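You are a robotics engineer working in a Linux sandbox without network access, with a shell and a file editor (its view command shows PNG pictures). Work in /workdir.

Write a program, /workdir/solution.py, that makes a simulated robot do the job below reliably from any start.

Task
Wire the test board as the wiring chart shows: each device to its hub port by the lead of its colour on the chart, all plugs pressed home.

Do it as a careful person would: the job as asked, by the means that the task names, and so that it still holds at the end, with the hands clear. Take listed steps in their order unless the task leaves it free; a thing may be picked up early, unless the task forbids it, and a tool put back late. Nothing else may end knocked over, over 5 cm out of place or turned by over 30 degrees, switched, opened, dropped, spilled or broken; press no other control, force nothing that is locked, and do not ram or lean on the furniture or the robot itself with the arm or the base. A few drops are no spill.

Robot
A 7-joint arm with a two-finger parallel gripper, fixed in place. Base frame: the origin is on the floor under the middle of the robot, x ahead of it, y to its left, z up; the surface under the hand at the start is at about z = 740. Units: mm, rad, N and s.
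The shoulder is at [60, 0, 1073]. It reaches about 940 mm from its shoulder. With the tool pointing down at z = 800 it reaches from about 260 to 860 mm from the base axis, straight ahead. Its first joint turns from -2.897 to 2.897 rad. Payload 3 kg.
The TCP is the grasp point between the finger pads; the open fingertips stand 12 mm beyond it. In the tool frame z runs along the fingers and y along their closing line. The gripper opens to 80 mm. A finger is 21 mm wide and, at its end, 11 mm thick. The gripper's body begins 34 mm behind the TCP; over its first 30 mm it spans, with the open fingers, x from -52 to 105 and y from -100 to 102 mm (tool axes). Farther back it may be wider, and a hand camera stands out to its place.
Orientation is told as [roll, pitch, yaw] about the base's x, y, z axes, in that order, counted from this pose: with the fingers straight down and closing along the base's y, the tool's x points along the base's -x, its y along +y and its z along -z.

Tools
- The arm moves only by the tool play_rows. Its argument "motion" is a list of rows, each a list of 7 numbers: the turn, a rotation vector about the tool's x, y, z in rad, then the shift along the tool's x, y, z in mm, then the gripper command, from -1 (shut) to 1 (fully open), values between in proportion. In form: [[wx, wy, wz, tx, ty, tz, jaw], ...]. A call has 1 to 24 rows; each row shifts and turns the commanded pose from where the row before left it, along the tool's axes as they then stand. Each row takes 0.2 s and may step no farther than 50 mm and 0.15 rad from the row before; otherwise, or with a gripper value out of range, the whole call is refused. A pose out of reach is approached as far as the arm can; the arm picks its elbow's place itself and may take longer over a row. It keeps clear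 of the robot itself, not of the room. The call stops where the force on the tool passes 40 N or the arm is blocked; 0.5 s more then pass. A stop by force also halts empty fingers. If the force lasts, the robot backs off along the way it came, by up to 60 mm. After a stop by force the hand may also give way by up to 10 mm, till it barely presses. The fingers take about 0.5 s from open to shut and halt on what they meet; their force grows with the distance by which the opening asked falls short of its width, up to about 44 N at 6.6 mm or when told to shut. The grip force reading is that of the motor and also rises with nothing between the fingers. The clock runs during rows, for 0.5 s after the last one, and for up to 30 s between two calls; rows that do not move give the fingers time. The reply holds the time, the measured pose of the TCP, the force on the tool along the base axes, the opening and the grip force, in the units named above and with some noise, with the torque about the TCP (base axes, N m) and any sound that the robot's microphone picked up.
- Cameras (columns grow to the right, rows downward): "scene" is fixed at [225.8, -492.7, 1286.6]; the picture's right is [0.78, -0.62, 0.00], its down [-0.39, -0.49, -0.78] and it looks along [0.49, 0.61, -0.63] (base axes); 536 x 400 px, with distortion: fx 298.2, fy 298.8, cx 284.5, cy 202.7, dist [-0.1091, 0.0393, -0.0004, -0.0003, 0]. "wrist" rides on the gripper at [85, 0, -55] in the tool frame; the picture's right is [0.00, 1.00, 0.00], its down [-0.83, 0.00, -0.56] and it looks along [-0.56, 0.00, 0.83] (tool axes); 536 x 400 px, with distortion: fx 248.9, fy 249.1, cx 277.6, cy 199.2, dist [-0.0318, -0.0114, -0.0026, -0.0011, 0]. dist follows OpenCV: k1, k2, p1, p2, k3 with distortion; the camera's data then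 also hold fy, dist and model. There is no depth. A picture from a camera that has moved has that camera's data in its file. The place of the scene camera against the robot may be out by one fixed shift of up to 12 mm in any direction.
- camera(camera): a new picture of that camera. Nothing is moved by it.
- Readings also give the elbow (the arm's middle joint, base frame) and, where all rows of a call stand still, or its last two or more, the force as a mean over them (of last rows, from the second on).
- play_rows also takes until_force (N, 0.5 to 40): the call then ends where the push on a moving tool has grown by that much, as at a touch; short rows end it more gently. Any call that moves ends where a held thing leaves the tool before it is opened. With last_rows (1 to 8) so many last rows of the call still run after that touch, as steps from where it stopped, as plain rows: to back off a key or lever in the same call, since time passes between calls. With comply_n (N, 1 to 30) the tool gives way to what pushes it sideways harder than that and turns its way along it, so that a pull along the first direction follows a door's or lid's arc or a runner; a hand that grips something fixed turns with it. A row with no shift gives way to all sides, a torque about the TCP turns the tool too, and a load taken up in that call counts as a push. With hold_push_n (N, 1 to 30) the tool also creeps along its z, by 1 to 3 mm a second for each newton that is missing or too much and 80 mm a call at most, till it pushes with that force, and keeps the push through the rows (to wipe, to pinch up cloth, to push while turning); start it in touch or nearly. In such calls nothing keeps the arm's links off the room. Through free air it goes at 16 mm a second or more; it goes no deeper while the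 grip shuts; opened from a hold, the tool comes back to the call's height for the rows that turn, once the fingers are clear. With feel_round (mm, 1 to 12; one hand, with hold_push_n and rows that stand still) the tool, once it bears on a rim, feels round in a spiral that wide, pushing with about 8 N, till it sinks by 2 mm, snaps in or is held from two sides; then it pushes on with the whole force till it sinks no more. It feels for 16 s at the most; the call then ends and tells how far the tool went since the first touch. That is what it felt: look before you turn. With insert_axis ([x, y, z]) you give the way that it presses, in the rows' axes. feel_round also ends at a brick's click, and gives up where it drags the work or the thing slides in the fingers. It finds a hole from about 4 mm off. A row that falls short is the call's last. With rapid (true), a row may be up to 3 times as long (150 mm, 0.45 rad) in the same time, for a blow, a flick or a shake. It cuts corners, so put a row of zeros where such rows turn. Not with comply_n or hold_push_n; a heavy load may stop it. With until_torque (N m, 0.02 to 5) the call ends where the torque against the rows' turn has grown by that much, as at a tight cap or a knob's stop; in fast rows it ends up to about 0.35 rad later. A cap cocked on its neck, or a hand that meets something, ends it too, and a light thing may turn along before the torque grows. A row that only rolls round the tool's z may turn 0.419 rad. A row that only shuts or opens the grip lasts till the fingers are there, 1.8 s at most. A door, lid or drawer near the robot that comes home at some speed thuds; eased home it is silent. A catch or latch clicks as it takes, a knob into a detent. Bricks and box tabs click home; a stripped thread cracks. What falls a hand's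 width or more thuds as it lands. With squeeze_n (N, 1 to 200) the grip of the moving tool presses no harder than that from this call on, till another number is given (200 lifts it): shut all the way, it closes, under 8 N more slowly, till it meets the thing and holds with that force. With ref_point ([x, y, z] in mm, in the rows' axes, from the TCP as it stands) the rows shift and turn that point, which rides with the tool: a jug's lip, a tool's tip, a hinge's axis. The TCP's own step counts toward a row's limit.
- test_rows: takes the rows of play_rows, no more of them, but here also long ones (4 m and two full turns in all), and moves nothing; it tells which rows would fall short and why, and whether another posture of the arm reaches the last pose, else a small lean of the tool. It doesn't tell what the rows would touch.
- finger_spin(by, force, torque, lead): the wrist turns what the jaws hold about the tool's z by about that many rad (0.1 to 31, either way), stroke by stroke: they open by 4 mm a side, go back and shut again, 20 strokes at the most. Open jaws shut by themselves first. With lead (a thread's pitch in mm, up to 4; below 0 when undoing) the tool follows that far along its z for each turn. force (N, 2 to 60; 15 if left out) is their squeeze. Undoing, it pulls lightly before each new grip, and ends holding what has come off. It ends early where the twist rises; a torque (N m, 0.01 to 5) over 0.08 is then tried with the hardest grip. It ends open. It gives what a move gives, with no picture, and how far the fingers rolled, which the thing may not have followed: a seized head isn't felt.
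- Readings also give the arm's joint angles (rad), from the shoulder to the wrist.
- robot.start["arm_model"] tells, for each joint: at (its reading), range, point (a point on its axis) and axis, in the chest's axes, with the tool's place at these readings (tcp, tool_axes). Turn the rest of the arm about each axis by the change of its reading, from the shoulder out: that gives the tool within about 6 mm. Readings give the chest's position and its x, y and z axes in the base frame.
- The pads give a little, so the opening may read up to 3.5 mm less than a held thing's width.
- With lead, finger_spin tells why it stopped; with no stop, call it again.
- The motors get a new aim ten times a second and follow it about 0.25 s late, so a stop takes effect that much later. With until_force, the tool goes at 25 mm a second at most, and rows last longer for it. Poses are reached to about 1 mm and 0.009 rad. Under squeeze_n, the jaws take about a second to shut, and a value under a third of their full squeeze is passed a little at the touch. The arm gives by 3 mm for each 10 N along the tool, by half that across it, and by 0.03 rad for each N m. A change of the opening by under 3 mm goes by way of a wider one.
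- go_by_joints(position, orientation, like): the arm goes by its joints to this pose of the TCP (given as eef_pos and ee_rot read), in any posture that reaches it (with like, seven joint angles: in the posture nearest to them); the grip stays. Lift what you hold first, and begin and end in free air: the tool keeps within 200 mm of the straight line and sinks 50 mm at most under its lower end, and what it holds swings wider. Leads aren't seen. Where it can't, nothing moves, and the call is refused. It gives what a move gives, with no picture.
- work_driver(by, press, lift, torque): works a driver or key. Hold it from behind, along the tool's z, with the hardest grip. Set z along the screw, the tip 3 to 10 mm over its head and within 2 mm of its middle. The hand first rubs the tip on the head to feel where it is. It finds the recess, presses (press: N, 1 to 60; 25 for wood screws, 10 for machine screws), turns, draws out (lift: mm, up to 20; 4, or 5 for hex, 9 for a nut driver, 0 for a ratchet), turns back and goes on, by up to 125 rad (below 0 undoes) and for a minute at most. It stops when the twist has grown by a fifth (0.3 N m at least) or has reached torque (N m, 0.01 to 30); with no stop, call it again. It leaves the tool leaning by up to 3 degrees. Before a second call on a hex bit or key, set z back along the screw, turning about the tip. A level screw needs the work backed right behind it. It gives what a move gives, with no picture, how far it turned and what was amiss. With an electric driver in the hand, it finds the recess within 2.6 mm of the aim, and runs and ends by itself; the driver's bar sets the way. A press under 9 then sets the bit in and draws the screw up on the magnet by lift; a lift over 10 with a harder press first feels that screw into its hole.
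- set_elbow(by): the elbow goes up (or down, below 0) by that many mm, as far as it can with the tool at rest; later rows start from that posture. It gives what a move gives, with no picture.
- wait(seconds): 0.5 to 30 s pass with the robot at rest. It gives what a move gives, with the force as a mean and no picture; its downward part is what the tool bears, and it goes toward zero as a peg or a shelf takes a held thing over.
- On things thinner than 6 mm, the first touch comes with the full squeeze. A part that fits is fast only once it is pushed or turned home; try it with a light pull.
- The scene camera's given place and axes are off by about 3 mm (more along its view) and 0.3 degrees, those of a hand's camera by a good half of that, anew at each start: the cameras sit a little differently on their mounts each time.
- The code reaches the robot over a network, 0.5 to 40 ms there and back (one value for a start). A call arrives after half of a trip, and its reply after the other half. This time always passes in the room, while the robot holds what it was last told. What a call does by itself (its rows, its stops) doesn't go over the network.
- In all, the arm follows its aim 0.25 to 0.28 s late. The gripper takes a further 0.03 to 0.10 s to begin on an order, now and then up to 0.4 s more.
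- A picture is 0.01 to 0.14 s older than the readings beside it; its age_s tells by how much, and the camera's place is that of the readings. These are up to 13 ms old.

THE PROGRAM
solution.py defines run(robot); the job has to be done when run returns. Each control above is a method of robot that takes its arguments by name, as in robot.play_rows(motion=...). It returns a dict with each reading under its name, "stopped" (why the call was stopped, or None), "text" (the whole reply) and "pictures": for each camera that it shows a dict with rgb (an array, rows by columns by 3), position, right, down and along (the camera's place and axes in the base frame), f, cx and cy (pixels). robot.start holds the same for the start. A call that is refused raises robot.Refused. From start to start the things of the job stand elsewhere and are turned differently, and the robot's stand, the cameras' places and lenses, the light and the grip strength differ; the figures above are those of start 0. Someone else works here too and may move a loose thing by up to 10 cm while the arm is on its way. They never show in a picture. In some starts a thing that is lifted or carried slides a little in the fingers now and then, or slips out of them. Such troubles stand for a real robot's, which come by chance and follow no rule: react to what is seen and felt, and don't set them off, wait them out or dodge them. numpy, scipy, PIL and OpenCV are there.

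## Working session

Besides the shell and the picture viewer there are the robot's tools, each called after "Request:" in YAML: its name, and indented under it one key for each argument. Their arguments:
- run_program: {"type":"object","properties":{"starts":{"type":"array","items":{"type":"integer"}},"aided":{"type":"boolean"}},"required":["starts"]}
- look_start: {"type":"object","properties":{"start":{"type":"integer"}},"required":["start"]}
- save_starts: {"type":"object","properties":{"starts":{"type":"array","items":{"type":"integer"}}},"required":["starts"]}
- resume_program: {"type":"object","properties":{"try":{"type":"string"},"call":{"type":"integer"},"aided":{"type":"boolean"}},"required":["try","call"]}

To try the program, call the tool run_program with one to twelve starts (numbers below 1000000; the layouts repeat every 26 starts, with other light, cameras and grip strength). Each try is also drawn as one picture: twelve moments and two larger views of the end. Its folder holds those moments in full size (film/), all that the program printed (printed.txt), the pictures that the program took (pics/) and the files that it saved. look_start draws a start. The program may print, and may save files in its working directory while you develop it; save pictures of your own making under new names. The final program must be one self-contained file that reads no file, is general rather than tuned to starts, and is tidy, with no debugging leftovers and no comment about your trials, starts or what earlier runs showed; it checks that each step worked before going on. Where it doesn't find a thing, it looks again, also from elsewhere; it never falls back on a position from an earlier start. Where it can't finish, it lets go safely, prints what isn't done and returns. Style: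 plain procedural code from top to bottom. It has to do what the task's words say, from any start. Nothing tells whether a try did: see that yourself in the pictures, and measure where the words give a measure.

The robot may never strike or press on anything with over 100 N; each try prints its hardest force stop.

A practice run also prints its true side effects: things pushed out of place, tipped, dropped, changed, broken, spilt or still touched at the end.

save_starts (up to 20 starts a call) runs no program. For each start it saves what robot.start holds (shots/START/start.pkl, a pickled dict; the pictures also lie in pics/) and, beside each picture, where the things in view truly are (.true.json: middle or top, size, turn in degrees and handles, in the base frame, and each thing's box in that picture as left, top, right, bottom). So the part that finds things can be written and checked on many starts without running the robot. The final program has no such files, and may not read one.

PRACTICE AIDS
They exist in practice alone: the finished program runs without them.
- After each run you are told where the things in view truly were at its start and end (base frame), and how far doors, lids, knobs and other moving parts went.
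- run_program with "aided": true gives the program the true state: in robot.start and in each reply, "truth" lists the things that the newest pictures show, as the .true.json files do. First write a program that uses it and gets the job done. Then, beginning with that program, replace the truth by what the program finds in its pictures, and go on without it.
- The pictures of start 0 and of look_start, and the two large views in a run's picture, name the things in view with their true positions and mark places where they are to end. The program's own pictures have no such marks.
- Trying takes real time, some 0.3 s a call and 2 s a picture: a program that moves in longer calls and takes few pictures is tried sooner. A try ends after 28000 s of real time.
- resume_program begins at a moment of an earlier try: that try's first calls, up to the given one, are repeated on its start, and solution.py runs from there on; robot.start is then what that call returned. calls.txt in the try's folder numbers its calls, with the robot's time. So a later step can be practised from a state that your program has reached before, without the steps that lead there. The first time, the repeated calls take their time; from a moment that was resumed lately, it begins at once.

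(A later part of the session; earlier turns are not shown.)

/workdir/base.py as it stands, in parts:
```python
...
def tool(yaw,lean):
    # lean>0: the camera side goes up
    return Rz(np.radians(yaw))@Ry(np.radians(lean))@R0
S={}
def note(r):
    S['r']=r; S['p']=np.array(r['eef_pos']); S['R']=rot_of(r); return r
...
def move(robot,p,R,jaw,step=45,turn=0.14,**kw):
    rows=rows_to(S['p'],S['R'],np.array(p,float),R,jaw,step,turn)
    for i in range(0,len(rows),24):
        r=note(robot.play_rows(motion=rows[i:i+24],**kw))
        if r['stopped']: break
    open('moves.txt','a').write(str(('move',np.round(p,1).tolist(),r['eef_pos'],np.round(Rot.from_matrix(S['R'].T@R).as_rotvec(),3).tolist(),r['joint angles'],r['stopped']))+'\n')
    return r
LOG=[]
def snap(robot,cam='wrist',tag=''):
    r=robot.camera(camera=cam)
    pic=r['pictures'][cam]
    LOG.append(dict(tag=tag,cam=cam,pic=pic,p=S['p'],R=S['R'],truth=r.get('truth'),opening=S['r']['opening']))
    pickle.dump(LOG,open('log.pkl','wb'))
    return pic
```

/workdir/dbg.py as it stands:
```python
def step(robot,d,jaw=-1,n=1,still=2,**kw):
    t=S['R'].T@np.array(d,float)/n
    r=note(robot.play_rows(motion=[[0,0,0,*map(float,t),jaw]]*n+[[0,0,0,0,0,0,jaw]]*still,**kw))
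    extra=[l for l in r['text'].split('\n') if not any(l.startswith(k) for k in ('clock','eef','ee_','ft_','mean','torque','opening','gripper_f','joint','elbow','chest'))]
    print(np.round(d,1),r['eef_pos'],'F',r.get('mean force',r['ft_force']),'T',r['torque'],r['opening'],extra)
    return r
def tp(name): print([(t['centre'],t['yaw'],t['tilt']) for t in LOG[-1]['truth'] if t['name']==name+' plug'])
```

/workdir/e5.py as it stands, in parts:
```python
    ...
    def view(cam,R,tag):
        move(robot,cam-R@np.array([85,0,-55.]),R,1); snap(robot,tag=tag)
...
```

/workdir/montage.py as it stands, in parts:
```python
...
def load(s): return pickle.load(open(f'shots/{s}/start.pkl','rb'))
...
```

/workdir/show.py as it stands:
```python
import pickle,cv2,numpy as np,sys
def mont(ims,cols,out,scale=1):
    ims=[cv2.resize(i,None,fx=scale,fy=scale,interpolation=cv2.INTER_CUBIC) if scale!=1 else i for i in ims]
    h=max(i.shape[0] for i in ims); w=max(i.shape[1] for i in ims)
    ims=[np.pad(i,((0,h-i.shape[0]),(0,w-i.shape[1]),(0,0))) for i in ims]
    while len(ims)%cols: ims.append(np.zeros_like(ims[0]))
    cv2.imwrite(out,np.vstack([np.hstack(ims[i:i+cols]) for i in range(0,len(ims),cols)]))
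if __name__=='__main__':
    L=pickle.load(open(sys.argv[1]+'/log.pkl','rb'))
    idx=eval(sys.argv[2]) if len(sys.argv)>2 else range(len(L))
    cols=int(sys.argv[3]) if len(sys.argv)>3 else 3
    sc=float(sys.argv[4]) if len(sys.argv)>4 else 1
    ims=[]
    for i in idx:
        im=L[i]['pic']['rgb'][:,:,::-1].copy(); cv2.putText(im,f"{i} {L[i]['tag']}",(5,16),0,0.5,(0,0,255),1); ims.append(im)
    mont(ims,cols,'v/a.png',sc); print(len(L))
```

View /workdir/v/b.png

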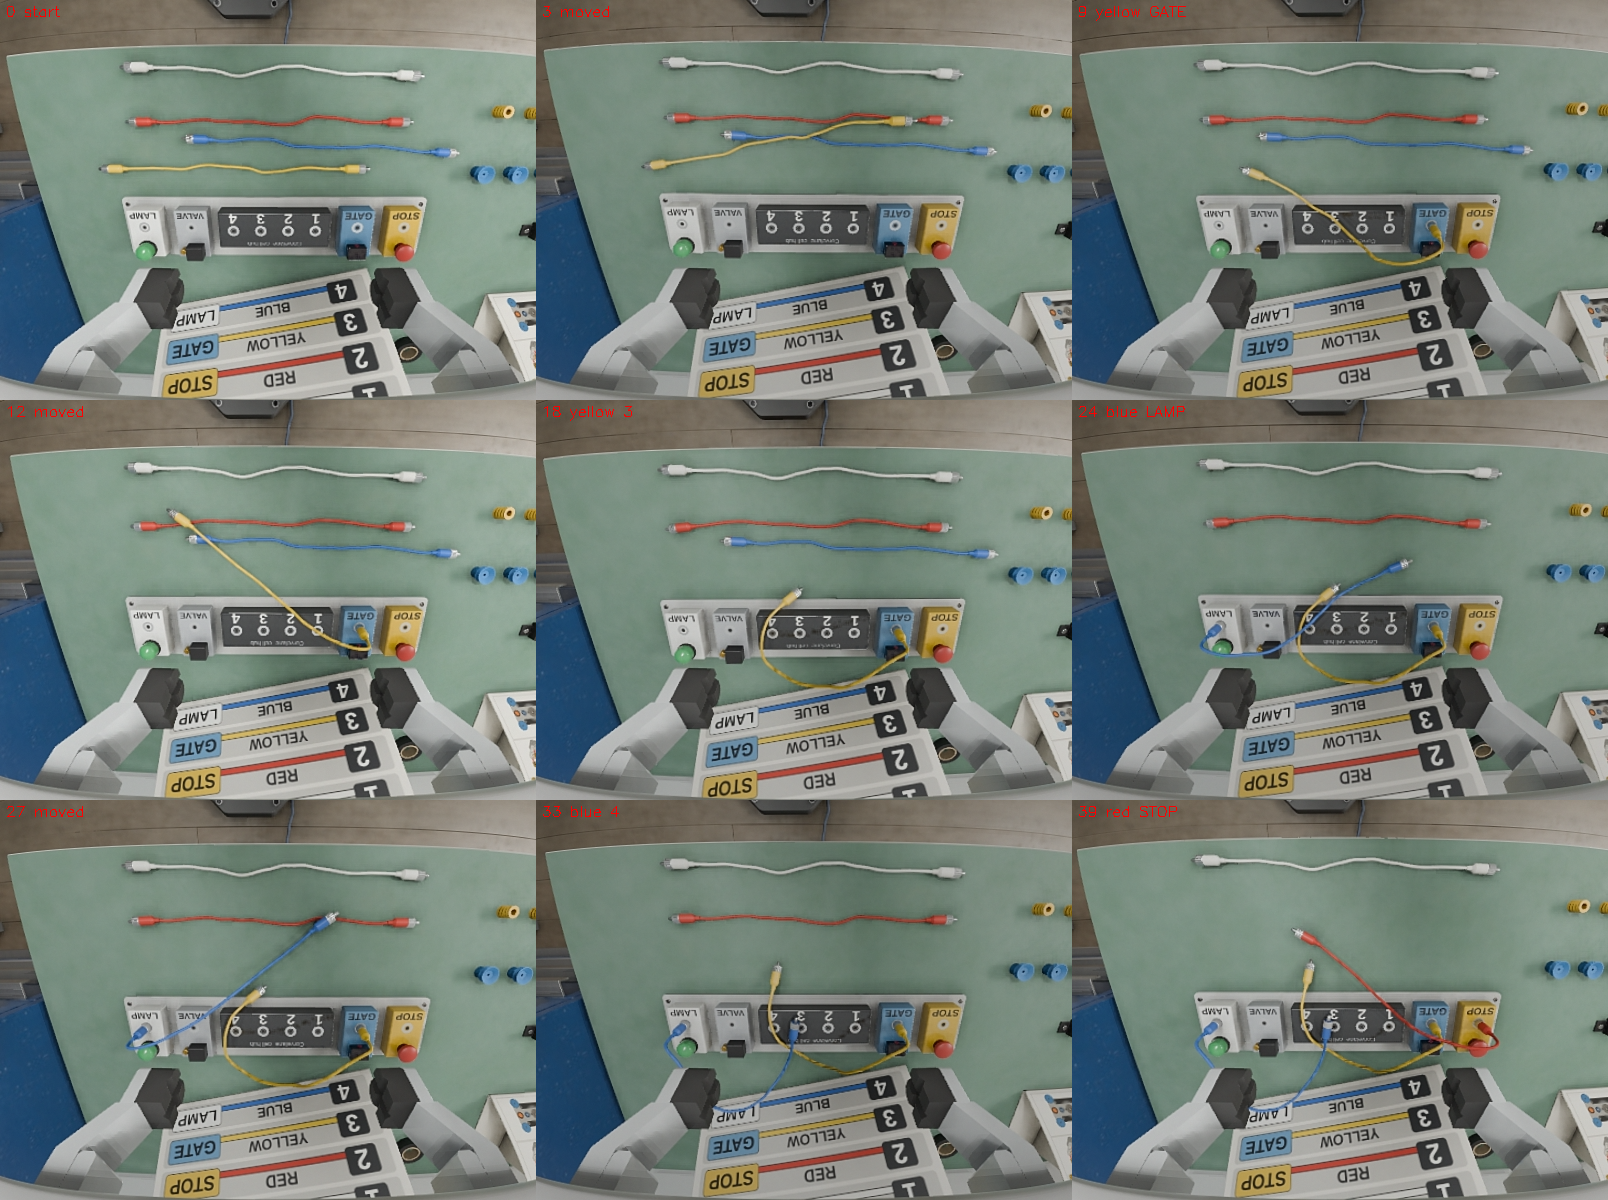

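View /workdir/v/a.png

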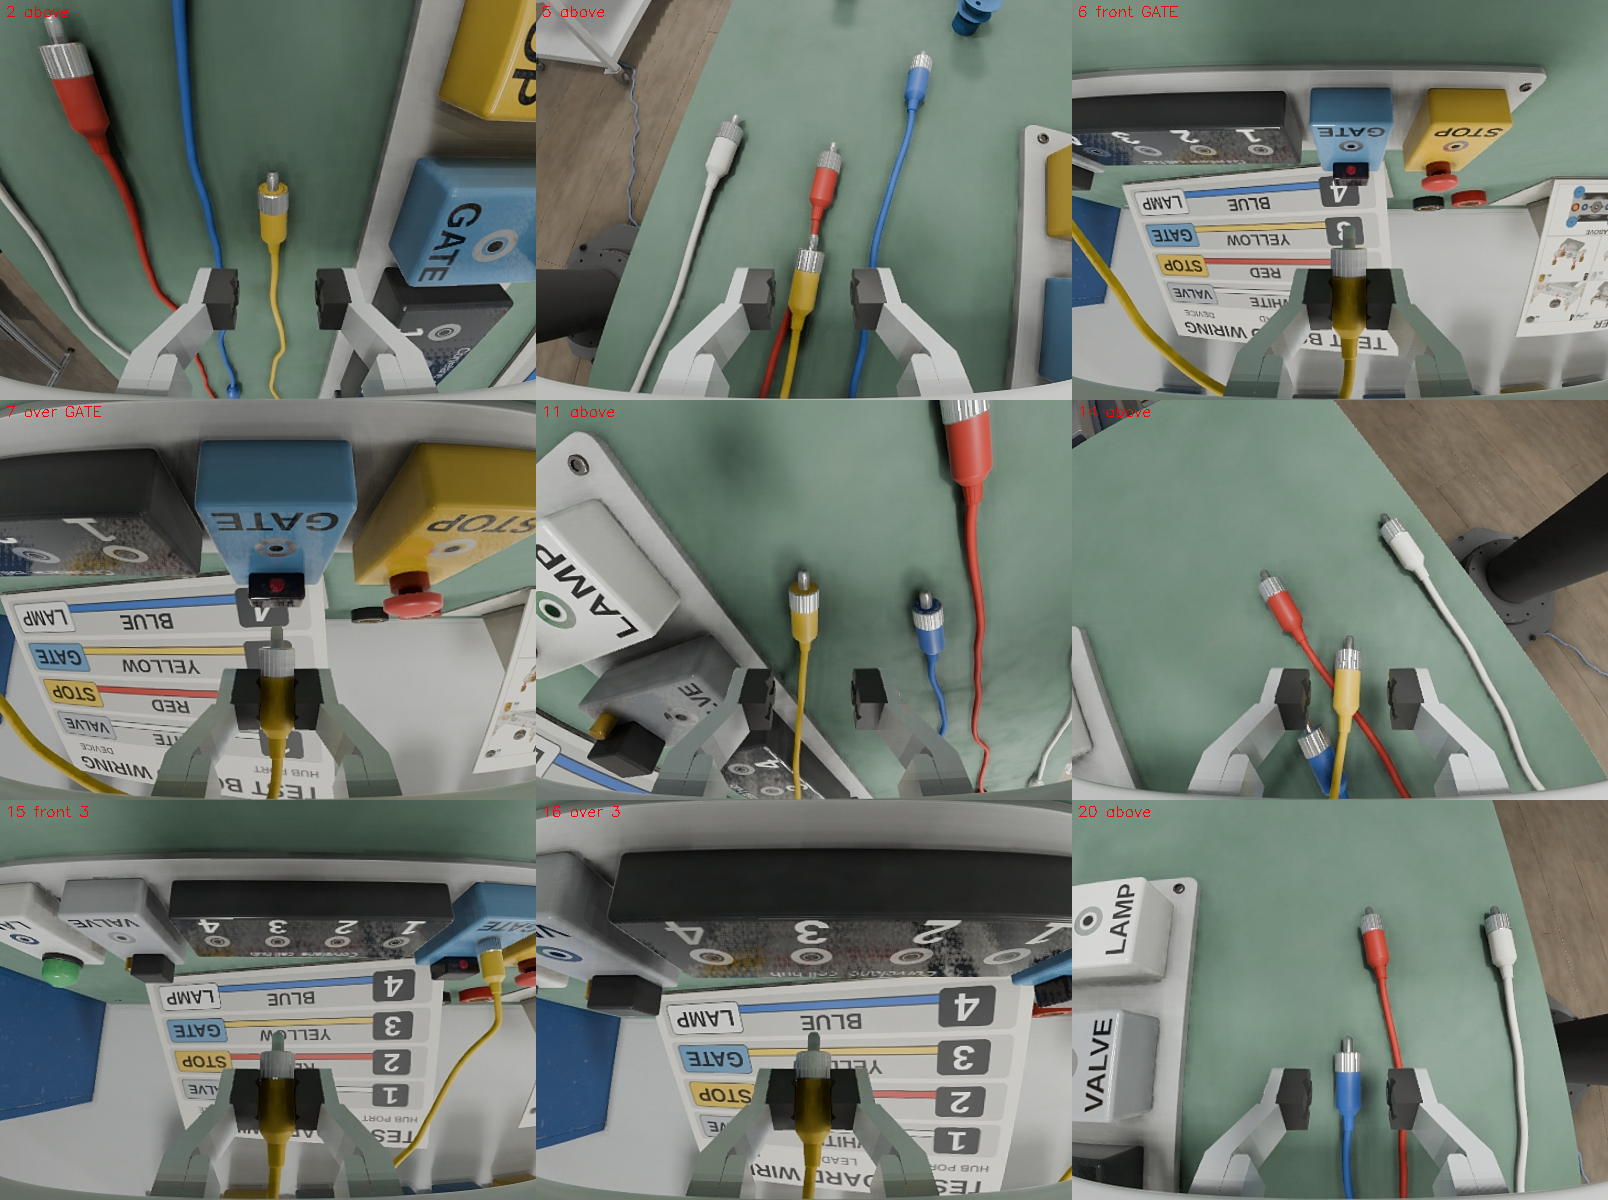

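```bash
cd /workdir && cat > e7.py <<'E'
import io,contextlib
def q(*a,**k):
    with contextlib.redirect_stdout(open('steps.txt','a')): return step(*a,**k)
def extra(r): return [l for l in r['text'].split('\n') if not any(l.startswith(k) for k in ('clock','eef','ee_','ft_','mean','torque','opening','gripper_f','joint','elbow','chest'))]
def run(robot):
    r=note(robot.play_rows(motion=[[0,0,0,0,0,0,-1]]*2))
    EU=np.array([.7055,-.7087,0]); EV=np.array([.7087,.7055,0]); UP=np.array([0,0,1.])
    R=tool(45,-42); hole=np.array([450.3,639.0,776]); tip=R.T@np.array([6.5,7.0,-26.5])
    for du,dv,tv,tu in [(0,0,0,0),(0,3,0,0),(0,-3,0,0),(3.5,0,0,0),(0,5,0,0),(0,-5,0,0),(0,0,8,0),(0,0,-8,0)]:
        Rt=Rot.from_rotvec(np.radians(tv)*EU+np.radians(tu)*EV).as_matrix()@R
        g=hole+du*EU+dv*EV-Rt@tip
        for k in range(3):
            move(robot,g+[0,0,3],Rt,-1)
            e=S['p']-g
            if np.hypot(*e[:2])<0.5: break
        t0=S['r']['clock']
        r=note(robot.play_rows(motion=[[0,0,0,0,0,0,-1]]*24,hold_push_n=18,feel_round=6,insert_axis=(S['R'].T@-UP).tolist()))
        snap(robot); tr=[(t['centre'],t['tilt']) for t in LOG[-1]['truth'] if t['name']=='red plug'][-1]
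        F=np.array(r['ft_force']); fmin=0; e2=S['p']-g
        out=f"{(du,dv,tv,tu)} e={e@EU:.1f},{e@EV:.1f} end={e2@EU:.1f},{e2@EV:.1f},{e2[2]:.1f} t={r['clock']-t0:.0f} F={F@EU:.0f},{F@EV:.0f},{F[2]:.0f} {tr} {extra(r)}"
        for k in range(16):
            r=q(robot,[0,0,4],n=2); fmin=min(fmin,r['mean force'][2])
            if (S['p']-g)[2]>3: break
        snap(robot); tr=[t for t in LOG[-1]['truth'] if t['name']=='red plug'][-1]
        print(out,'pull',fmin,'inhand',np.round(S['R'].T@(np.array(tr['centre'])-S['p']),1),tr['tilt'])
E
cat base.py dbg.py e7.py > solution.py; ls runs/004_start3; head -50 runs/004_start3/calls.txt | tail -12
```

```text
calls.txt
film
film.png
log.pkl
pics
printed.txt
solution.py
31 38.6 s play_rows
32 38.6 s camera
33 39.6 s play_rows
34 39.6 s camera
35 39.7 s camera
36 42.0 s play_rows
37 44.3 s play_rows
38 44.3 s camera
39 44.4 s camera
40 45.3 s play_rows
41 45.4 s camera
42 45.4 s camera
```

Request:
resume_program:
  try: "004_start3"
  call: 42
  aided: true

```text
start 3: the program ran to its end; ended at 156 s after 73 calls; force stops 0; side effects: red lead b is still touched; picture: runs/011_start3/film.png
truly, at the start (base frame, mm): red lead middle [347.0, 492.0, 743.0]; red plug middle [204.0, 637.0, 747.0], turned 45.0 degrees; red plug middle [492.0, 348.0, 747.0], turned 45.0 degrees; yellow lead middle [445.0, 503.0, 743.0]; yellow plug middle [301.0, 647.0, 747.0], turned 45.0 degrees; yellow plug middle [588.0, 358.0, 747.0], turned 45.0 degrees; white lead middle [292.0, 445.0, 743.0]; white plug middle [152.0, 593.0, 747.0], turned 43.0 degrees; white plug middle [432.0, 297.0, 747.0], turned 43.0 degrees; blue lead middle [313.0, 580.0, 743.0]; blue plug middle [176.0, 732.0, 747.0],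 turned 42.0 degrees; blue plug middle [449.0, 429.0, 747.0], turned 42.0 degrees
truly, at the end (base frame, mm): red lead middle [359.0, 697.0, 802.0]; red plug middle [205.0, 633.0, 747.0], turned 127.0 degrees; red plug middle [454.0, 641.0, 807.0], turned -111.0 degrees; yellow lead middle [445.0, 503.0, 743.0]; yellow plug middle [301.0, 647.0, 747.0], turned 45.0 degrees; yellow plug middle [588.0, 358.0, 747.0], turned 45.0 degrees; white lead middle [292.0, 445.0, 743.0]; white plug middle [152.0, 593.0, 747.0], turned 43.0 degrees; blue lead middle [312.0, 580.0, 743.0]; blue plug middle [176.0, 732.0, 747.0], turned 42.0 degrees; wiring chart middle [637.0, 788.0, 873.0], turned -32.0 degrees; suction cup middle [151.0, 803.0, 753.0], turned 45.0 degrees; buffer sleeve middle [71.0, 742.0, 752.0], turned 45.0 degrees; suction cup middle [107.0, 848.0, 753.0], turned 45.0 degrees; insulating tape middle [478.0, 1057.0, 749.0], turned -45.0 degrees; insulating tape middle [403.0, 1075.0, 749.0], turned -45.0 degrees
(0, 0, 0, 0) e=0.3,-0.1 end=0.1,-0.2,-10.4 t=3 F=-1,1,1 ([450.0, 638.0, 792.0], 1) ['the tool went since the first touch: [0.0, -0.3, -6.6]', 'heard: snap', 'stopped in row 14: it sank and bears again, or is held from two sides; the commanded pose is now the measured one'] pull -8.63 inhand [-7.3 -0.1  5.9] 1
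(0, 3, 0, 0) e=-0.4,-0.2 end=-0.1,-2.5,-10.4 t=4 F=-0,-2,1 ([451.0, 639.0, 792.0], 1) ['the tool went since the first touch: [-0.9, -2.0, -8.9]', 'heard: snap', 'stopped in row 21: it sank and bears again, or is held from two sides; the commanded pose is now the measured one'] pull -8.52 inhand [-7.2 -0.4  5.8] 2
(0, -3, 0, 0) e=0.0,0.2 end=0.1,3.1,-10.5 t=4 F=-0,-1,-1 ([450.0, 639.0, 792.0], 1) ['the tool went since the first touch: [2.4, 1.6, -9.3]', 'heard: snap', 'stopped in row 18: it sank and bears again, or is held from two sides; the commanded pose is now the measured one'] pull -9.23 inhand [-6.3 -0.1  6.2] 0
(3.5, 0, 0, 0) e=0.4,-0.5 end=-3.0,0.2,-10.4 t=5 F=0,0,-1 ([451.0, 638.0, 792.0], 1) ['the tool went since the first touch: [-2.2, 2.2, -9.2]', 'heard: snap', 'stopped in row 23: it sank and bears again, or is held from two sides; the commanded pose is now the measured one'] pull -9.21 inhand [-7.  -0.4  5.7] 1
(0, 5, 0, 0) e=-0.3,0.4 end=0.1,-4.4,-10.3 t=8 F=0,-1,2 ([451.0, 639.0, 792.0], 2) ['the tool went since the first touch: [-3.0, -3.6, -9.4]', 'heard: snap', 'stopped in row 24: it sank and bears again, or is held from two sides; the commanded pose is now the measured one'] pull -8.96 inhand [-6.4  0.1  5.7] 2
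(0, -5, 0, 0) e=-0.1,0.5 end=0.4,5.2,-10.5 t=9 F=-1,-0,0 ([451.0, 638.0, 792.0], 0) ['the tool went since the first touch: [3.9, 2.7, -9.5]', 'heard: snap', 'stopped in row 24: it sank and bears again, or is held from two sides; the commanded pose is now the measured one'] pull -9.02 inhand [-7.   0.4  6.4] 1
(0, 0, 8, 0) e=0.1,0.6 end=1.0,0.2,-8.7 t=10 F=-1,-2,2 ([448.0, 635.0, 794.0], 10) ['the tool went since the first touch: [0.0, -1.0, -4.8]', 'stopped in row 24: it sank and bears again, or is held from two sides; the commanded pose is now the measured one'] pull -11.88 inhand [-6.7  0.3  5.6] 9
(0, 0, -8, 0) e=-0.3,-0.4 end=0.3,0.5,-6.4 t=9 F=-0,-1,1 ([453.0, 641.0, 796.0], 10) ['the tool went since the first touch: [-0.3, -0.3, -2.8]', 'stopped in row 24: it sank and bears again, or is held from two sides; the commanded pose is now the measured one'] pull -4.03 inhand [-6.6 -0.6  6.1] 10
```

```bash
cd /workdir && python3 - <<'E'
import pickle,cv2,numpy as np
from show import mont
ims=[]
L=pickle.load(open('runs/010_start3/log.pkl','rb'))
for i in (1,7,11,15,21): ims.append(L[i]['pic']['rgb'][205:385,225:330,::-1])
L=pickle.load(open('runs/007_start3/log.pkl','rb'))
for i in (6,21,30,48,55): ims.append(L[i]['pic']['rgb'][205:385,225:330,::-1])
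mont(ims,5,'v/a.png',3)
E
```

```text
(no output)
```

View /workdir/v/a.png

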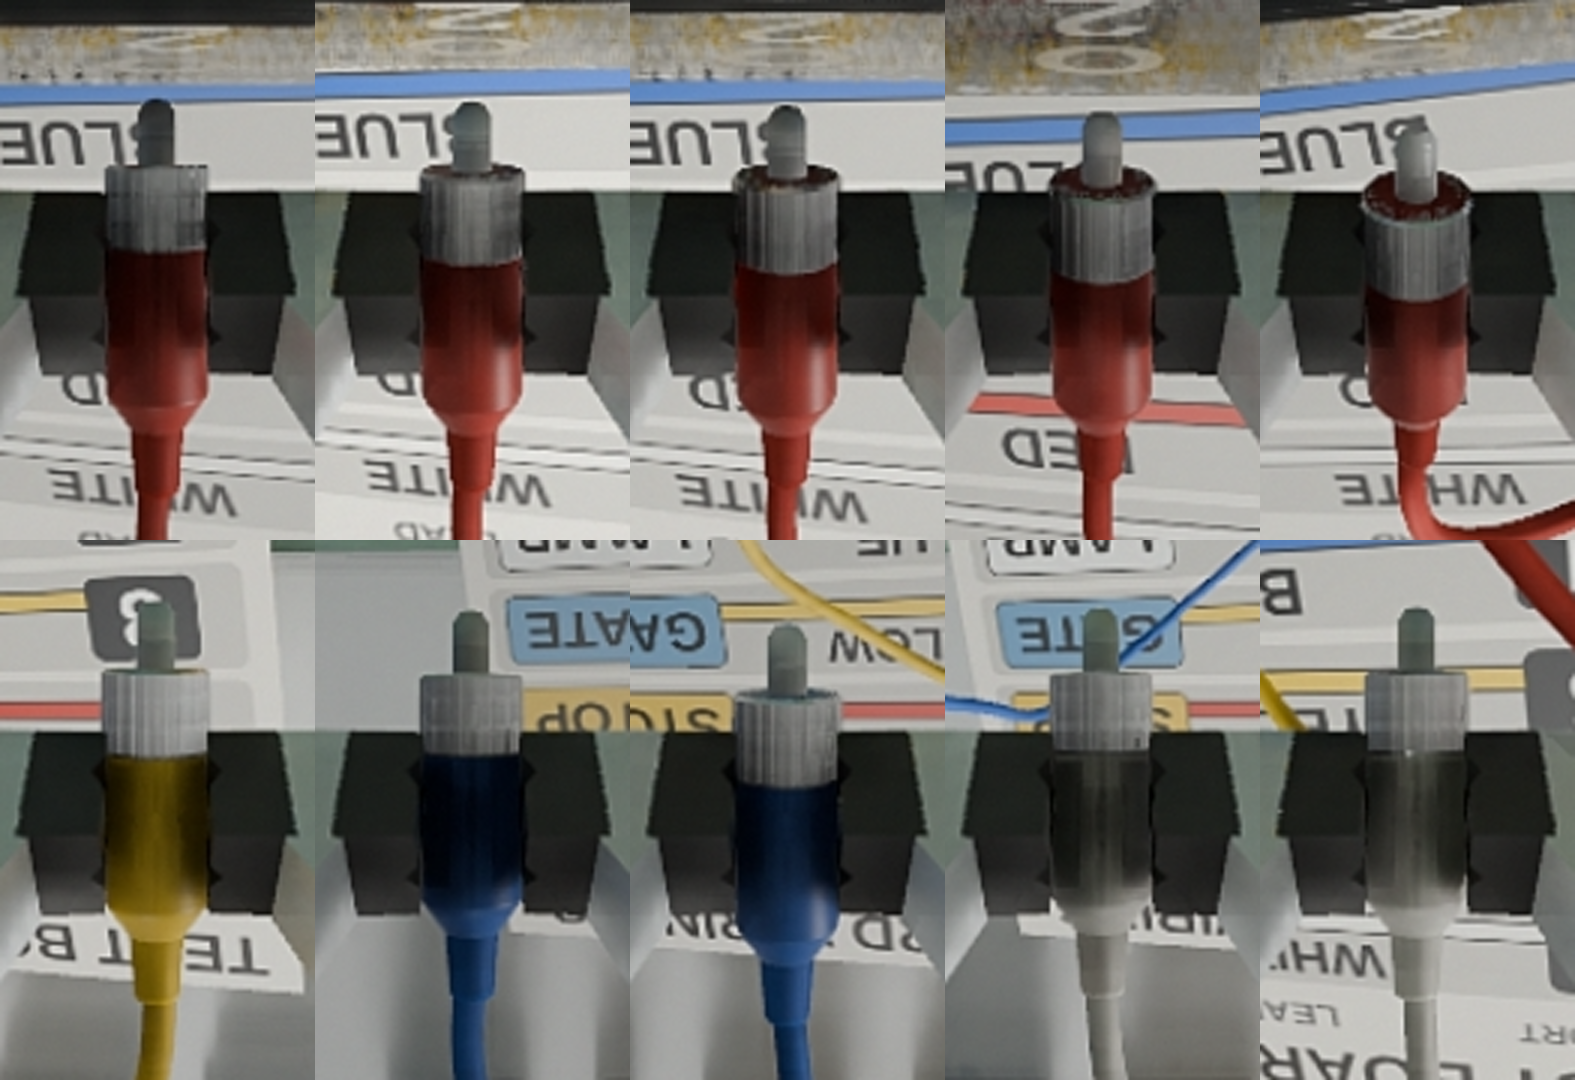

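```bash
cd /workdir && python3 - <<'E'
import json,pickle,numpy as np
for s in range(19):
    T={}
    for c in ('scene','wrist'):
        for t in json.load(open(f'shots/{s}/pics/000_{c}.true.json'))['things']: T[t['name'],tuple(t['centre'])]=t
    st=pickle.load(open(f'shots/{s}/start.pkl','rb'))
    print(s,np.round(st['eef_pos']),np.round(st['ee_rot'],2),[(t['name'][0],t['centre'][2],t['tilt']) for t in T.values() if 'plug' in t['name'] and (t['centre'][2]!=747 or t['tilt']!=90)],sum('plug' in t['name'] for t in T.values()))
m=st['arm_model']; print(np.round((np.array(m['point'])-m['tcp'])@np.array(m['tool_axes']).T)[3:])
E
mkdir -p src; cat > src/a_head.py <<'E'
"""Wire the test board as its chart shows, guided by the wrist camera and by touch."""
import itertools

import cv2
import numpy as np
from scipy.optimize import least_squares
from scipy.spatial.transform import Rotation

UP = np.array([0.0, 0.0, 1.0])
FINGERS_DOWN = np.diag([-1.0, 1.0, -1.0])
CAMERA = np.array([85.0, 0.0, -55.0])

# The board's frame: u to the right, v to the back, h up from the table; mm.
BOX_TOP = 36.0
DEVICES = ("STOP", "GATE", "VALVE", "LAMP")
SOCKETS = {"STOP": (-221, -6), "GATE": (-141, -6), "port 1": (-69, 0), "port 2": (-23, 0),
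           "port 3": (23, 0), "port 4": (69, 0), "VALVE": (141, -6), "LAMP": (221, -6)}
COLOURS = ("red", "yellow", "blue", "white")

# A plug, along its axis from its middle.
PLUG_RADIUS = 7.4
PLUG_TIP = 26.0
SEATED = BOX_TOP + 16.0

state = {}
E
cat > src/b_geom.py <<'E'


# ---------------------------------------------------------------- geometry

def unit(v):
    return v / np.maximum(np.linalg.norm(v, axis=-1, keepdims=True), 1e-9)


def heading(degrees, pitch=0.0):
    a, b = np.broadcast_arrays(np.radians(degrees), np.radians(pitch))
    return np.stack([np.cos(a) * np.cos(b), np.sin(a) * np.cos(b), np.sin(b)], -1)


def azimuth(v):
    return np.degrees(np.arctan2(v[..., 1], v[..., 0]))


def angle(a, b):
    return np.degrees(np.arccos(np.clip(np.sum(unit(a) * unit(b), -1), -1, 1)))


def tool_axes(yaw, lean, roll=0.0):
    """The tool's axes as columns; a positive lean raises the camera's side."""
    return Rotation.from_euler("ZYX", [yaw, lean, roll], degrees=True).as_matrix() @ FINGERS_DOWN


def board_axes(yaw):
    return np.array([heading(yaw - 90), heading(yaw), UP])


def from_board(*uvh):
    return state["origin"] + np.stack(np.broadcast_arrays(*uvh), -1) @ board_axes(state["yaw"])


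def to_board(points):
    return (points - state["origin"]) @ board_axes(state["yaw"]).T


def project(view, points):
    q = (points - view["position"]) @ view["axes"].T
    depth = np.maximum(q[..., 2], 1e-3)
    x, y = q[..., 0] / depth, q[..., 1] / depth
    k1, k2, p1, p2, k3 = view["dist"]
    r2 = np.minimum(x * x + y * y, 3.0)
    radial = 1 + r2 * (k1 + r2 * (k2 + r2 * k3))
    column = view["f"] * (x * radial + 2 * p1 * x * y + p2 * (r2 + 2 * x * x)) + view["cx"]
    row = view["fy"] * (y * radial + p1 * (r2 + 2 * y * y) + 2 * p2 * x * y) + view["cy"]
    return np.stack([column, row], -1)


def sight_line(view, pixel):
    lens = np.array([[view["f"], 0, view["cx"]], [0, view["fy"], view["cy"]], [0, 0, 1]])
    flat = cv2.undistortPoints(np.array([[pixel]], float), lens, np.array(view["dist"], float))
    return unit(np.append(flat, 1.0) @ view["axes"])


def sample(image, pixels, outside=0):
    """The image's values at a two-dimensional array of pixel positions."""
    return cv2.remap(image, pixels.astype(np.float32), None, cv2.INTER_LINEAR,
                     borderMode=cv2.BORDER_CONSTANT, borderValue=outside)


def grid(across, down):
    return np.meshgrid(np.arange(*across, dtype=float), np.arange(*down, dtype=float))


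def correlate(image, template, noise=8.0):
    """Normalised correlation that stays low on blank ground."""
    template = ((template - template.mean()) / template.std()).astype(np.float32)
    h, w = template.shape
    image = image - image.mean()
    mean, square = (cv2.boxFilter(a, -1, (w, h), anchor=(0, 0))[:1 - h, :1 - w] for a in (image, image * image))
    spread = np.sqrt(np.maximum(square - mean * mean, 0) + noise ** 2)
    return cv2.matchTemplate(image, template / template.size, cv2.TM_CCORR) / spread


def climb(score, start, spread, rounds=7, batch=160):
    """Random search for the best score near start; the spread shrinks to that of the best trials."""
    random = np.random.default_rng(0)
    best, factor = np.array(start, float), np.diag(spread)
    middle = best
    for _ in range(rounds):
        trials = np.vstack([best, middle, middle + random.standard_normal((batch, len(best))) @ factor])
        scores = score(trials)
        top = trials[np.argsort(-scores)[:batch // 8]]
        best, middle = top[0], top.mean(0)
        scatter = 0.75 * np.cov(top.T) + 0.25 * factor.T @ factor
        factor = np.linalg.cholesky(scatter + 1e-9 * np.eye(len(best))).T
    return best, scores.max()
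E
cat > src/d_board.py <<'E'


# ---------------------------------------------------------------- board and chart

def match_hub(view, table):
    """Looks for the hub's row of four ports; gives the score, the board's origin and its yaw."""
    u, v = grid((-88, 89, 2), (16, -29, -2))
    template = np.zeros(u.shape, np.float32)
    for port in (-69, -23, 23, 69):
        r = np.hypot(u - port, v)
        template[r < 9.5] = 1.0
        template[r < 5.5] = 0.35
        template[(abs(u - port) < 5) & (abs(v + 22) < 8)] = 0.6
    template = cv2.GaussianBlur(template, (0, 0), 0.9)
    along = view["axes"][2]
    middle = view["position"] + along * (table + BOX_TOP - view["position"][2]) / along[2]
    x, y = grid((-500, 501, 2), (500, -501, -2))
    plan = sample(view["grey"], project(view, middle + np.stack([x, y, 0 * x], -1)))
    best = (-1.0, None, None)
    for yaw in azimuth(middle) + np.arange(-75, 76, 2.5):
        turned = cv2.warpAffine(plan, cv2.getRotationMatrix2D((250, 250), 90 - yaw, 1), (501, 501))
        _, score, _, (i, j) = cv2.minMaxLoc(correlate(turned, template))
        if score > best[0]:
            best = (score, middle + np.array([2 * i - 412, 484 - 2 * j, -BOX_TOP]) @ board_axes(yaw), yaw)
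    return best


def spot_socket(view, name, reach):
    """The pixel where concentric rings lie near the socket's expected place, or None."""
    u0, v0 = SOCKETS[name]
    u, v = grid((-reach - 11, reach + 11.1, 0.5), (-reach - 11, reach + 11.1, 0.5))
    pixels = project(view, from_board(u0 + u, v0 + v, BOX_TOP))
    if sample(view["open"], pixels).min() < 0.5:
        return None
    patch = sample(view["grey"], pixels)
    patch -= patch.mean()
    radius = np.hypot(*grid((-11, 11.1, 0.5), (-11, 11.1, 0.5)))
    weight = ((radius < 11) / np.maximum(radius, 3)).astype(np.float32)
    weight /= weight.sum()
    mean, square = (cv2.matchTemplate(a, weight, cv2.TM_CCORR) for a in (patch, patch * patch))
    between = -mean * mean
    for ring in range(11):
        band = weight * (radius.astype(int) == ring)
        between += cv2.matchTemplate(patch, band, cv2.TM_CCORR) ** 2 / band.sum()
    roundness = cv2.GaussianBlur(between / (square - mean * mean + 20), (0, 0), 0.7)
    _, score, _, (i, j) = cv2.minMaxLoc(roundness)
    return pixels[j + 22, i + 22] if score > 0.6 else None


def corrected(view, error):
    """The view with the camera's mounting error (shift and turn in the tool's axes) taken out."""
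    turn = Rotation.from_rotvec(view["tool"] @ error[3:]).as_matrix()
    return dict(view, position=view["position"] + view["tool"] @ error[:3], axes=view["axes"] @ turn.T)


def fit_board(views):
    """Fits the board's place and the camera's mounting error to the sockets; tells whether they agree."""
    error = np.zeros(6)
    for reach in (10, 4):
        seen = [(view, name, spot_socket(corrected(view, error), name, reach)) for view in views for name in SOCKETS]
        seen = [s for s in seen if s[2] is not None]
        if len(seen) < 12:
            return False

        def misses(x):
            off = [project(corrected(view, x[4:]), x[:3] + np.array([*SOCKETS[name], BOX_TOP]) @ board_axes(x[3]))
                   - pixel for view, name, pixel in seen]
            return np.r_[np.ravel(off) / 0.4, x[4:7] / 2.0, x[7:] / 0.003]

        fit = least_squares(misses, np.r_[state["origin"], state["yaw"], error], loss="soft_l1",
                            x_scale=[1, 1, 1, 0.2, 1, 1, 1, 0.003, 0.003, 0.003])
        state["origin"], state["yaw"], error = fit.x[:3], fit.x[3], fit.x[4:]
    state["camera error"] = error
    state["dbg"] = (len(seen), fit.fun[:-6] * 0.4, seen)
    return np.median(abs(fit.fun[:-6])) < 2
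E
cat > dev.py <<'E'
import pickle,glob,re,time,numpy as np,cv2
from show import mont
for f in sorted(glob.glob('/workdir/src/*.py')): exec(compile(open(f).read(),f,'exec'))
def load(run): return pickle.load(open(f'/workdir/runs/{run}/log.pkl','rb'))
def rawview(l):
    p=l['pic']; v=dict(p); v['axes']=np.array([p['right'],p['down'],p['along']]); v['position']=np.array(p['position'],float); v['tool']=l['R']; v['tcp']=l['p']
    v['grey']=p['rgb'].astype(np.float32).mean(2)
    m=np.ones(v['grey'].shape,np.float32); m[262:,:195]=0; m[262:,350:]=0; m[380:]=0; v['open']=m
    return v
E
cat > t_board.py <<'E'
from dev import *
for s in (0,2,4,6,7,10,13,16,17):
    L=load(f'009_start{s}'); V=[rawview(l) for l in L]
    t=time.time(); sc,state['origin'],state['yaw']=match_hub(V[0],740); o0=state['origin'].copy()
    for idx in ([1,2,4,5,6,7,8,9,10,11],[1,2,4,6,8],[1,2,4,7]):
        state['origin']=o0
        ok=fit_board([V[i] for i in idx]); n,res,seen=state['dbg']
        print(s,round(sc,2),ok,n,np.round(np.median(abs(res)),2),np.round(abs(res).max(),1),np.round(state['origin'],1),round(state['yaw'],2),np.round(state['camera error'][:3],1),np.round(np.degrees(state['camera error'][3:]),2),round(time.time()-t,1))
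E
python3 t_board.py
```

```text
0 [ 418.  372. 1005.] [0. 0. 0.] [('r', 784.0, 95)] 8
1 [ 482.   53. 1075.] [0. 0. 0.] [] 8
2 [ 541.   65. 1044.] [0. 0. 0.] [('b', 748.0, 88)] 8
3 [ 475.  256. 1034.] [0. 0. 0.] [] 8
4 [ 414.  373. 1100.] [0. 0. 0.] [('b', 747.0, 88)] 8
5 [ 489.   80. 1050.] [0. 0. 0.] [] 8
6 [ 360.  429. 1018.] [0. 0. 0.] [] 8
7 [ 452.  310. 1076.] [0. 0. 0.] [('r', 747.0, 89)] 8
8 [   3.  502. 1073.] [0. 0. 0.] [] 8
9 [ 192.  427. 1071.] [0. 0. 0.] [] 8
10 [ 397.  117. 1030.] [0. 0. 0.] [('r', 747.0, 89)] 8
11 [ 374.  309. 1050.] [0. 0. 0.] [] 8
12 [ -46.  416. 1090.] [0. 0. 0.] [('r', 748.0, 88)] 8
13 [ 410.  259. 1034.] [0. 0. 0.] [] 8
14 [ 456.   51. 1064.] [0. 0. 0.] [] 5
15 [ 460.  155. 1012.] [0. 0. 0.] [] 8
16 [ 138.  352. 1037.] [0. 0. 0.] [('b', 747.0, 89)] 8
17 [ 397.  105. 1072.] [0. 0. 0.] [('y', 748.0, 89), ('b', 747.0, 88)] 8
18 [430. 224. 992.] [0. 0. 0.] [('r', 747.0, 89)] 8
[[ 365. -220. -407.]
 [  75.  -45. -207.]
 [  75.  -45. -207.]
 [  -0.    0. -100.]]
0 0.71 True 44 0.31 3.8 [501.8 586.9 740.1] 45.06 [-0.5  1.3  1.9] [ 0.06 -0.08 -0.19] 2.3
0 0.71 True 14 0.12 1.4 [502.5 587.  742.9] 45.02 [1.9 1.4 0.4] [ 0.14 -0.48 -0.12] 2.8
0 0.71 True 18 0.33 1.3 [501.9 585.  742.1] 45.01 [ 0.6  0.2 -0.7] [ 0.11  0.09 -0.15] 3.4
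2 0.85 True 48 0.11 1.5 [502.5 516.7 739.4] 45.07 [0.1 0.6 0.2] [ 0.17 -0.02  0.03] 2.2
2 0.85 True 16 0.09 1.7 [502.7 517.1 738.2] 45.01 [0.6 0.8 1. ] [ 0.17 -0.09  0.07] 3.0
2 0.85 True 20 0.07 1.3 [503.3 516.4 739.1] 45.05 [-0.2  0.   0.2] [ 0.17 -0.    0.05] 3.8
4 0.88 True 50 0.1 1.2 [466.7 552.3 739.7] 44.91 [-1.2  1.4 -1.3] [0.02 0.04 0.04] 2.3
4 0.88 True 18 0.12 0.7 [467.2 552.5 739.1] 44.92 [-0.9  1.1 -1.2] [-0.01 -0.02 -0.03] 2.9
4 0.88 True 20 0.03 0.9 [468.1 551.6 739.6] 44.94 [-1.1  0.  -1.4] [ 0.02 -0.02  0.  ] 3.8
6 0.64 True 47 0.32 2.5 [537.7 622.9 739.1] 44.87 [0.  2.6 1.1] [-0.29 -0.17  0.  ] 2.3
6 0.64 True 19 0.2 1.4 [537.8 623.1 738.3] 44.93 [-1.2  0.9  1. ] [-0.56  0.07 -0.12] 2.9
6 0.64 True 21 0.18 1.2 [540.3 622.9 739.8] 44.93 [-2.6 -0.2  0.3] [-0.42 -0.05 -0.04] 3.5
7 0.86 True 48 0.27 2.0 [396.1 622.2 739.9] 45.02 [ 0.5 -0.2  1.3] [-0.05 -0.19  0.08] 2.0
7 0.86 True 16 0.2 1.2 [396.7 622.6 738.8] 45.02 [ 0.3 -0.1  1.3] [-0.07 -0.12  0.08] 2.5
7 0.86 True 20 0.06 1.2 [396.5 622.8 739.9] 45.06 [-0.7 -0.   0.5] [-0.03 -0.02  0.12] 3.1
10 0.71 True 46 0.21 1.4 [609.  552.  739.1] 45.01 [ 3.2  0.9 -3.4] [-0.05 -0.37  0.08] 1.8
10 0.71 True 17 0.13 1.3 [609.2 552.2 738.1] 44.98 [ 2.1  1.2 -3.6] [-0.03 -0.14  0.08] 2.4
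10 0.71 True 20 0.23 1.3 [609.9 551.2 738.4] 44.96 [ 1.7 -0.1 -3.7] [-0.04 -0.04  0.13] 3.0
13 0.81 True 49 0.48 2.6 [537.5 551.7 739.8] 45.05 [-0.1  1.7 -0.6] [-0.12 -0.06  0.01] 2.0
13 0.81 True 16 0.15 1.9 [537.8 552.5 739. ] 44.96 [ 0.1  2.4 -0.5] [ 0.1  -0.01 -0.03] 2.5
13 0.81 True 20 0.39 1.9 [538.7 550.5 740.6] 45.11 [-0.2  0.1 -2.6] [ 0.02  0.09 -0.11] 3.2
16 0.77 True 48 0.13 2.2 [431.6 657.7 739.4] 45.02 [-0.6 -2.2  1.1] [ 0.06 -0.21 -0.12] 1.8
16 0.77 True 16 0.07 1.3 [432.2 657.9 738. ] 44.98 [-0.9 -1.6  1.5] [ 0.13 -0.14 -0.04] 2.3
16 0.77 True 20 0.05 1.3 [431.  659.2 739. ] 44.96 [-1.9 -0.   0.7] [ 0.12 -0.02 -0.04] 2.9
17 0.77 True 48 0.14 2.3 [573.3 516.1 739.6] 45.0 [-0.1  0.4  1. ] [-0.2  -0.18 -0.09] 1.9
17 0.77 True 16 0.07 1.3 [573.7 516.4 738.1] 44.97 [-0.8  1.1  1.5] [-0.09 -0.03 -0.03] 2.4
17 0.77 True 20 0.05 1.0 [575.2 515.6 739. ] 45.01 [-1.7 -0.   1. ] [-0.04 -0.02 -0.02] 3.0
```

```bash
cd /workdir && cat > t_board2.py <<'E'
from dev import *
for s in (6,13,4):
    L=load(f'009_start{s}'); V=[dict(rawview(l),i=i) for i,l in enumerate(L)]
    sc,state['origin'],state['yaw']=match_hub(V[0],740)
    ok=fit_board(V[1:]); n,res,seen=state['dbg']; res=res.reshape(-1,2)
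    print('start',s,np.round(state['origin'],1),state['camera error'].round(3))
    for i in range(1,12):
        k=[j for j,x in enumerate(seen) if x[0]['i']==i]
        print(i,L[i]['pic'].get('age_s'),np.round(np.array(V[i]['tool']).T@(V[i]['position']-V[i]['tcp']),2),' '.join(f"{seen[j][1][-4:]}:{res[j][0]:.1f},{res[j][1]:.1f}" for j in k))
E
python3 t_board2.py
```

```text
start 6 [537.8 622.8 739.2] [-9.800e-02  2.705e+00  7.680e-01 -5.000e-03 -2.000e-03  0.000e+00]
1 0.069 [ 85.57  -0.17 -54.74] STOP:0.2,0.1 GATE:0.6,0.5 rt 1:-0.1,0.4 rt 2:-0.1,0.4 rt 3:0.0,0.4 rt 4:0.1,0.4 ALVE:-0.2,0.4 LAMP:0.3,0.3
2 0.085 [ 84.97  -0.09 -55.24] STOP:0.4,0.0 GATE:1.3,-0.0 ALVE:1.3,-0.4
3 0.066 [ 85.16  -0.1  -54.69] rt 1:0.3,-0.0 rt 2:0.3,-0.0 rt 3:0.3,-0.3 rt 4:0.6,-0.3
4 0.083 [ 85.2    0.1  -54.73] ALVE:-1.3,-0.4 LAMP:-0.9,-0.5
5 0.088 [ 84.81  -0.16 -54.85] GATE:0.3,0.0 rt 3:-0.1,-0.0 rt 4:-0.0,-0.1 ALVE:-0.5,-0.1
6 0.097 [ 84.59   0.22 -54.97] rt 4:-0.1,-0.0 ALVE:-0.7,-0.6 LAMP:-0.6,0.1
7 0.077 [ 8.528e+01  4.000e-02 -5.510e+01] STOP:-0.7,0.4 GATE:-0.6,0.4 rt 1:-0.9,0.0 rt 2:-0.5,0.0 rt 3:-0.5,-0.0 rt 4:-0.0,-0.0 ALVE:-0.5,-0.4 LAMP:-0.2,-0.4
8 0.08 [ 85.64  -0.5  -54.61] GATE:-0.1,0.5 rt 1:-0.2,0.9
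9 0.069 [ 85.09   0.09 -55.54] STOP:0.1,-0.3 GATE:0.6,-0.3 rt 1:-0.6,0.1 rt 2:-0.5,0.1 rt 3:-0.0,0.0 rt 4:0.0,0.0 ALVE:-0.4,0.0 LAMP:0.1,-0.0
10 0.078 [ 85.01  -0.3  -55.39] GATE:-0.2,0.1 rt 1:-0.9,0.0 rt 2:0.1,0.0 rt 3:0.8,0.5
11 0.096 [ 85.05  -1.17 -54.63] rt 2:2.0,-0.4 rt 3:2.0,-0.4 rt 4:1.9,-0.5 ALVE:1.0,-0.0
start 13 [537.5 551.7 739.8] [-8.800e-02  1.679e+00 -5.920e-01 -2.000e-03 -1.000e-03 -0.000e+00]
1 0.114 [ 8.495e+01 -6.000e-02 -5.514e+01] STOP:-0.4,-1.1 GATE:0.1,-1.0 rt 1:-0.6,-0.7 rt 2:-0.7,-0.7 rt 3:-0.8,-0.6 rt 4:-0.8,-0.6 ALVE:-1.4,-0.6 LAMP:-1.2,-0.2
2 0.121 [ 8.505e+01 -3.000e-02 -5.519e+01] STOP:1.0,-1.3 GATE:1.4,-1.2
3 0.135 [ 84.78  -0.33 -55.08] rt 1:0.0,-0.0 rt 2:0.0,-0.0 rt 3:0.1,0.0 rt 4:0.1,0.0
4 0.109 [ 84.91  -0.16 -54.78] ALVE:-1.2,0.1 LAMP:-0.8,-0.3
5 0.131 [ 85.09  -0.21 -55.17] STOP:-0.1,0.3 GATE:0.5,0.4 rt 1:-0.4,-0.0 rt 2:0.1,0.0 rt 3:0.1,0.0 rt 4:0.1,0.1 ALVE:-0.3,0.1 LAMP:0.1,0.2
6 0.123 [ 85.12   0.14 -55.16] rt 4:0.2,-0.3 ALVE:0.2,-0.9
7 0.126 [ 85.03  -0.27 -55.13] STOP:1.0,0.3 GATE:0.8,0.3 rt 1:0.0,0.4 rt 2:0.1,0.4 rt 3:0.1,0.4 rt 4:0.2,0.4 ALVE:-0.6,0.5 LAMP:-0.5,0.5
8 0.108 [ 8.508e+01  1.000e-02 -5.513e+01] GATE:-0.7,-1.0 rt 1:-0.8,0.2
9 0.11 [ 84.81  -0.36 -54.92] STOP:0.9,0.0 GATE:1.5,0.0 rt 1:0.5,0.4 rt 2:0.6,0.5 rt 3:0.7,0.5 rt 4:0.8,0.5 ALVE:-0.1,0.5 LAMP:0.5,0.5
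10 0.131 [ 84.98  -0.14 -54.97] GATE:1.8,0.4 rt 1:1.4,0.4 rt 2:1.3,-0.1 rt 3:2.1,-0.1
11 0.111 [ 8.516e+01 -1.000e-02 -5.525e+01] rt 2:-2.3,-0.1 rt 3:-1.5,-0.0 rt 4:-1.5,0.0 ALVE:-2.6,-0.5 LAMP:-0.9,-0.4
start 4 [466.7 552.2 739.8] [-1.338  1.373 -1.494  0.     0.002  0.   ]
1 0.043 [ 8.527e+01 -7.000e-02 -5.484e+01] STOP:0.3,-0.3 GATE:0.4,0.0 rt 1:0.0,0.0 rt 2:0.0,0.0 rt 3:0.4,0.0 rt 4:0.4,0.0 ALVE:-0.5,0.0 LAMP:-0.1,0.0
2 0.021 [ 84.98   0.12 -55.07] STOP:0.4,-0.0 GATE:0.8,0.0
3 0.033 [ 8.475e+01 -4.000e-02 -5.523e+01] rt 1:0.0,-0.2 rt 2:0.4,-0.2 rt 3:0.3,-0.4 rt 4:0.6,-0.4
4 0.034 [ 8.542e+01 -3.000e-02 -5.466e+01] ALVE:-0.4,0.0 LAMP:-0.1,0.0
5 0.022 [ 85.07   0.1  -54.66] STOP:-0.4,0.4 GATE:0.0,0.4 rt 1:-0.5,0.4 rt 2:-0.5,0.4 rt 3:-0.0,0.4 rt 4:-0.0,0.4 ALVE:-0.6,-0.0 LAMP:-0.6,-0.0
6 0.035 [ 84.79   0.17 -54.94] rt 4:0.5,0.1 ALVE:0.5,-0.6 LAMP:-0.0,0.0
7 0.047 [ 85.1    0.15 -55.47] STOP:0.1,-0.0 GATE:0.5,-0.0 rt 1:-0.4,0.0 rt 2:-0.0,0.0 rt 3:-0.0,0.0 rt 4:-0.1,0.0 ALVE:-0.5,0.0 LAMP:-0.3,-0.3
8 0.036 [ 85.32  -0.41 -54.88] GATE:-0.1,-0.7 rt 1:-0.1,-0.0 rt 2:-0.1,0.0
9 0.025 [ 85.03   0.1  -55.  ] STOP:0.1,0.0 GATE:0.5,0.0 rt 1:0.0,-0.0 rt 2:0.0,-0.0 rt 3:-0.0,-0.0 rt 4:0.4,-0.0 ALVE:-0.6,-0.0 LAMP:-0.3,0.4
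10 0.02 [ 84.76   0.34 -55.05] GATE:0.2,-0.0 rt 1:0.0,-0.0 rt 2:-0.1,-0.0 rt 3:0.6,-0.1
11 0.031 [ 85.13  -0.42 -54.97] rt 2:-0.8,-0.5 rt 3:-0.7,-0.0 rt 4:0.1,-0.0 ALVE:0.3,0.5
```

```bash
cd /workdir && cat > t_board3.py <<'E'
from dev import *
SOCKETS.update({"STOP": (-220, -6), "GATE": (-140, -6),"VALVE": (140, -6), "LAMP": (220, -6)})
acc={k:[] for k in SOCKETS}
for s in (2,4,7,10,16,17):
    L=load(f'009_start{s}'); V=[dict(rawview(l),i=i) for i,l in enumerate(L)]
    sc,state['origin'],state['yaw']=match_hub(V[0],740)
    ok=fit_board(V[1:]); n,res,seen=state['dbg']
    print(s,L[1]['pic']['age_s'],np.round(state['origin'],1),np.median(abs(res)).round(2))
    for k in SOCKETS:
        A=np.zeros((3,3));b=np.zeros(3)
        for v,nm,px in seen:
            if nm==k:
                v=corrected(v,state['camera error']); d=sight_line(v,px); M=np.eye(3)-np.outer(d,d); A+=M;b+=M@v['position']
        acc[k].append(to_board(np.linalg.solve(A,b)))
for k in acc: print(k,np.median(acc[k],0).round(1),np.std(acc[k],0).round(1))
E
python3 t_board3.py
```

```text
2 0.031 [502.3 516.7 740.2] 0.08
4 0.043 [466.6 552.  740.5] 0.02
7 0.049 [396.  622.1 740.7] 0.1
10 0.038 [608.6 551.7 740.6] 0.12
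16 0.019 [431.5 657.6 740.4] 0.07
17 0.041 [573.1 515.9 740.5] 0.07
STOP [-219.9   -6.    36.3] [0.2 0.2 0.4]
GATE [-140.   -6.   36.] [0.  0.1 0.1]
port 1 [-68.9   0.2  35.7] [0.1 0.1 0.2]
port 2 [-22.9  -0.   36. ] [0.1 0.2 0.2]
port 3 [23.1 -0.  36. ] [0.  0.1 0.1]
port 4 [69.1 -0.1 36. ] [0.  0.1 0.1]
VALVE [140.  -6.  36.] [0.1 0.2 0.3]
LAMP [220.2  -5.8  35.6] [0.3 0.2 0.4]
```

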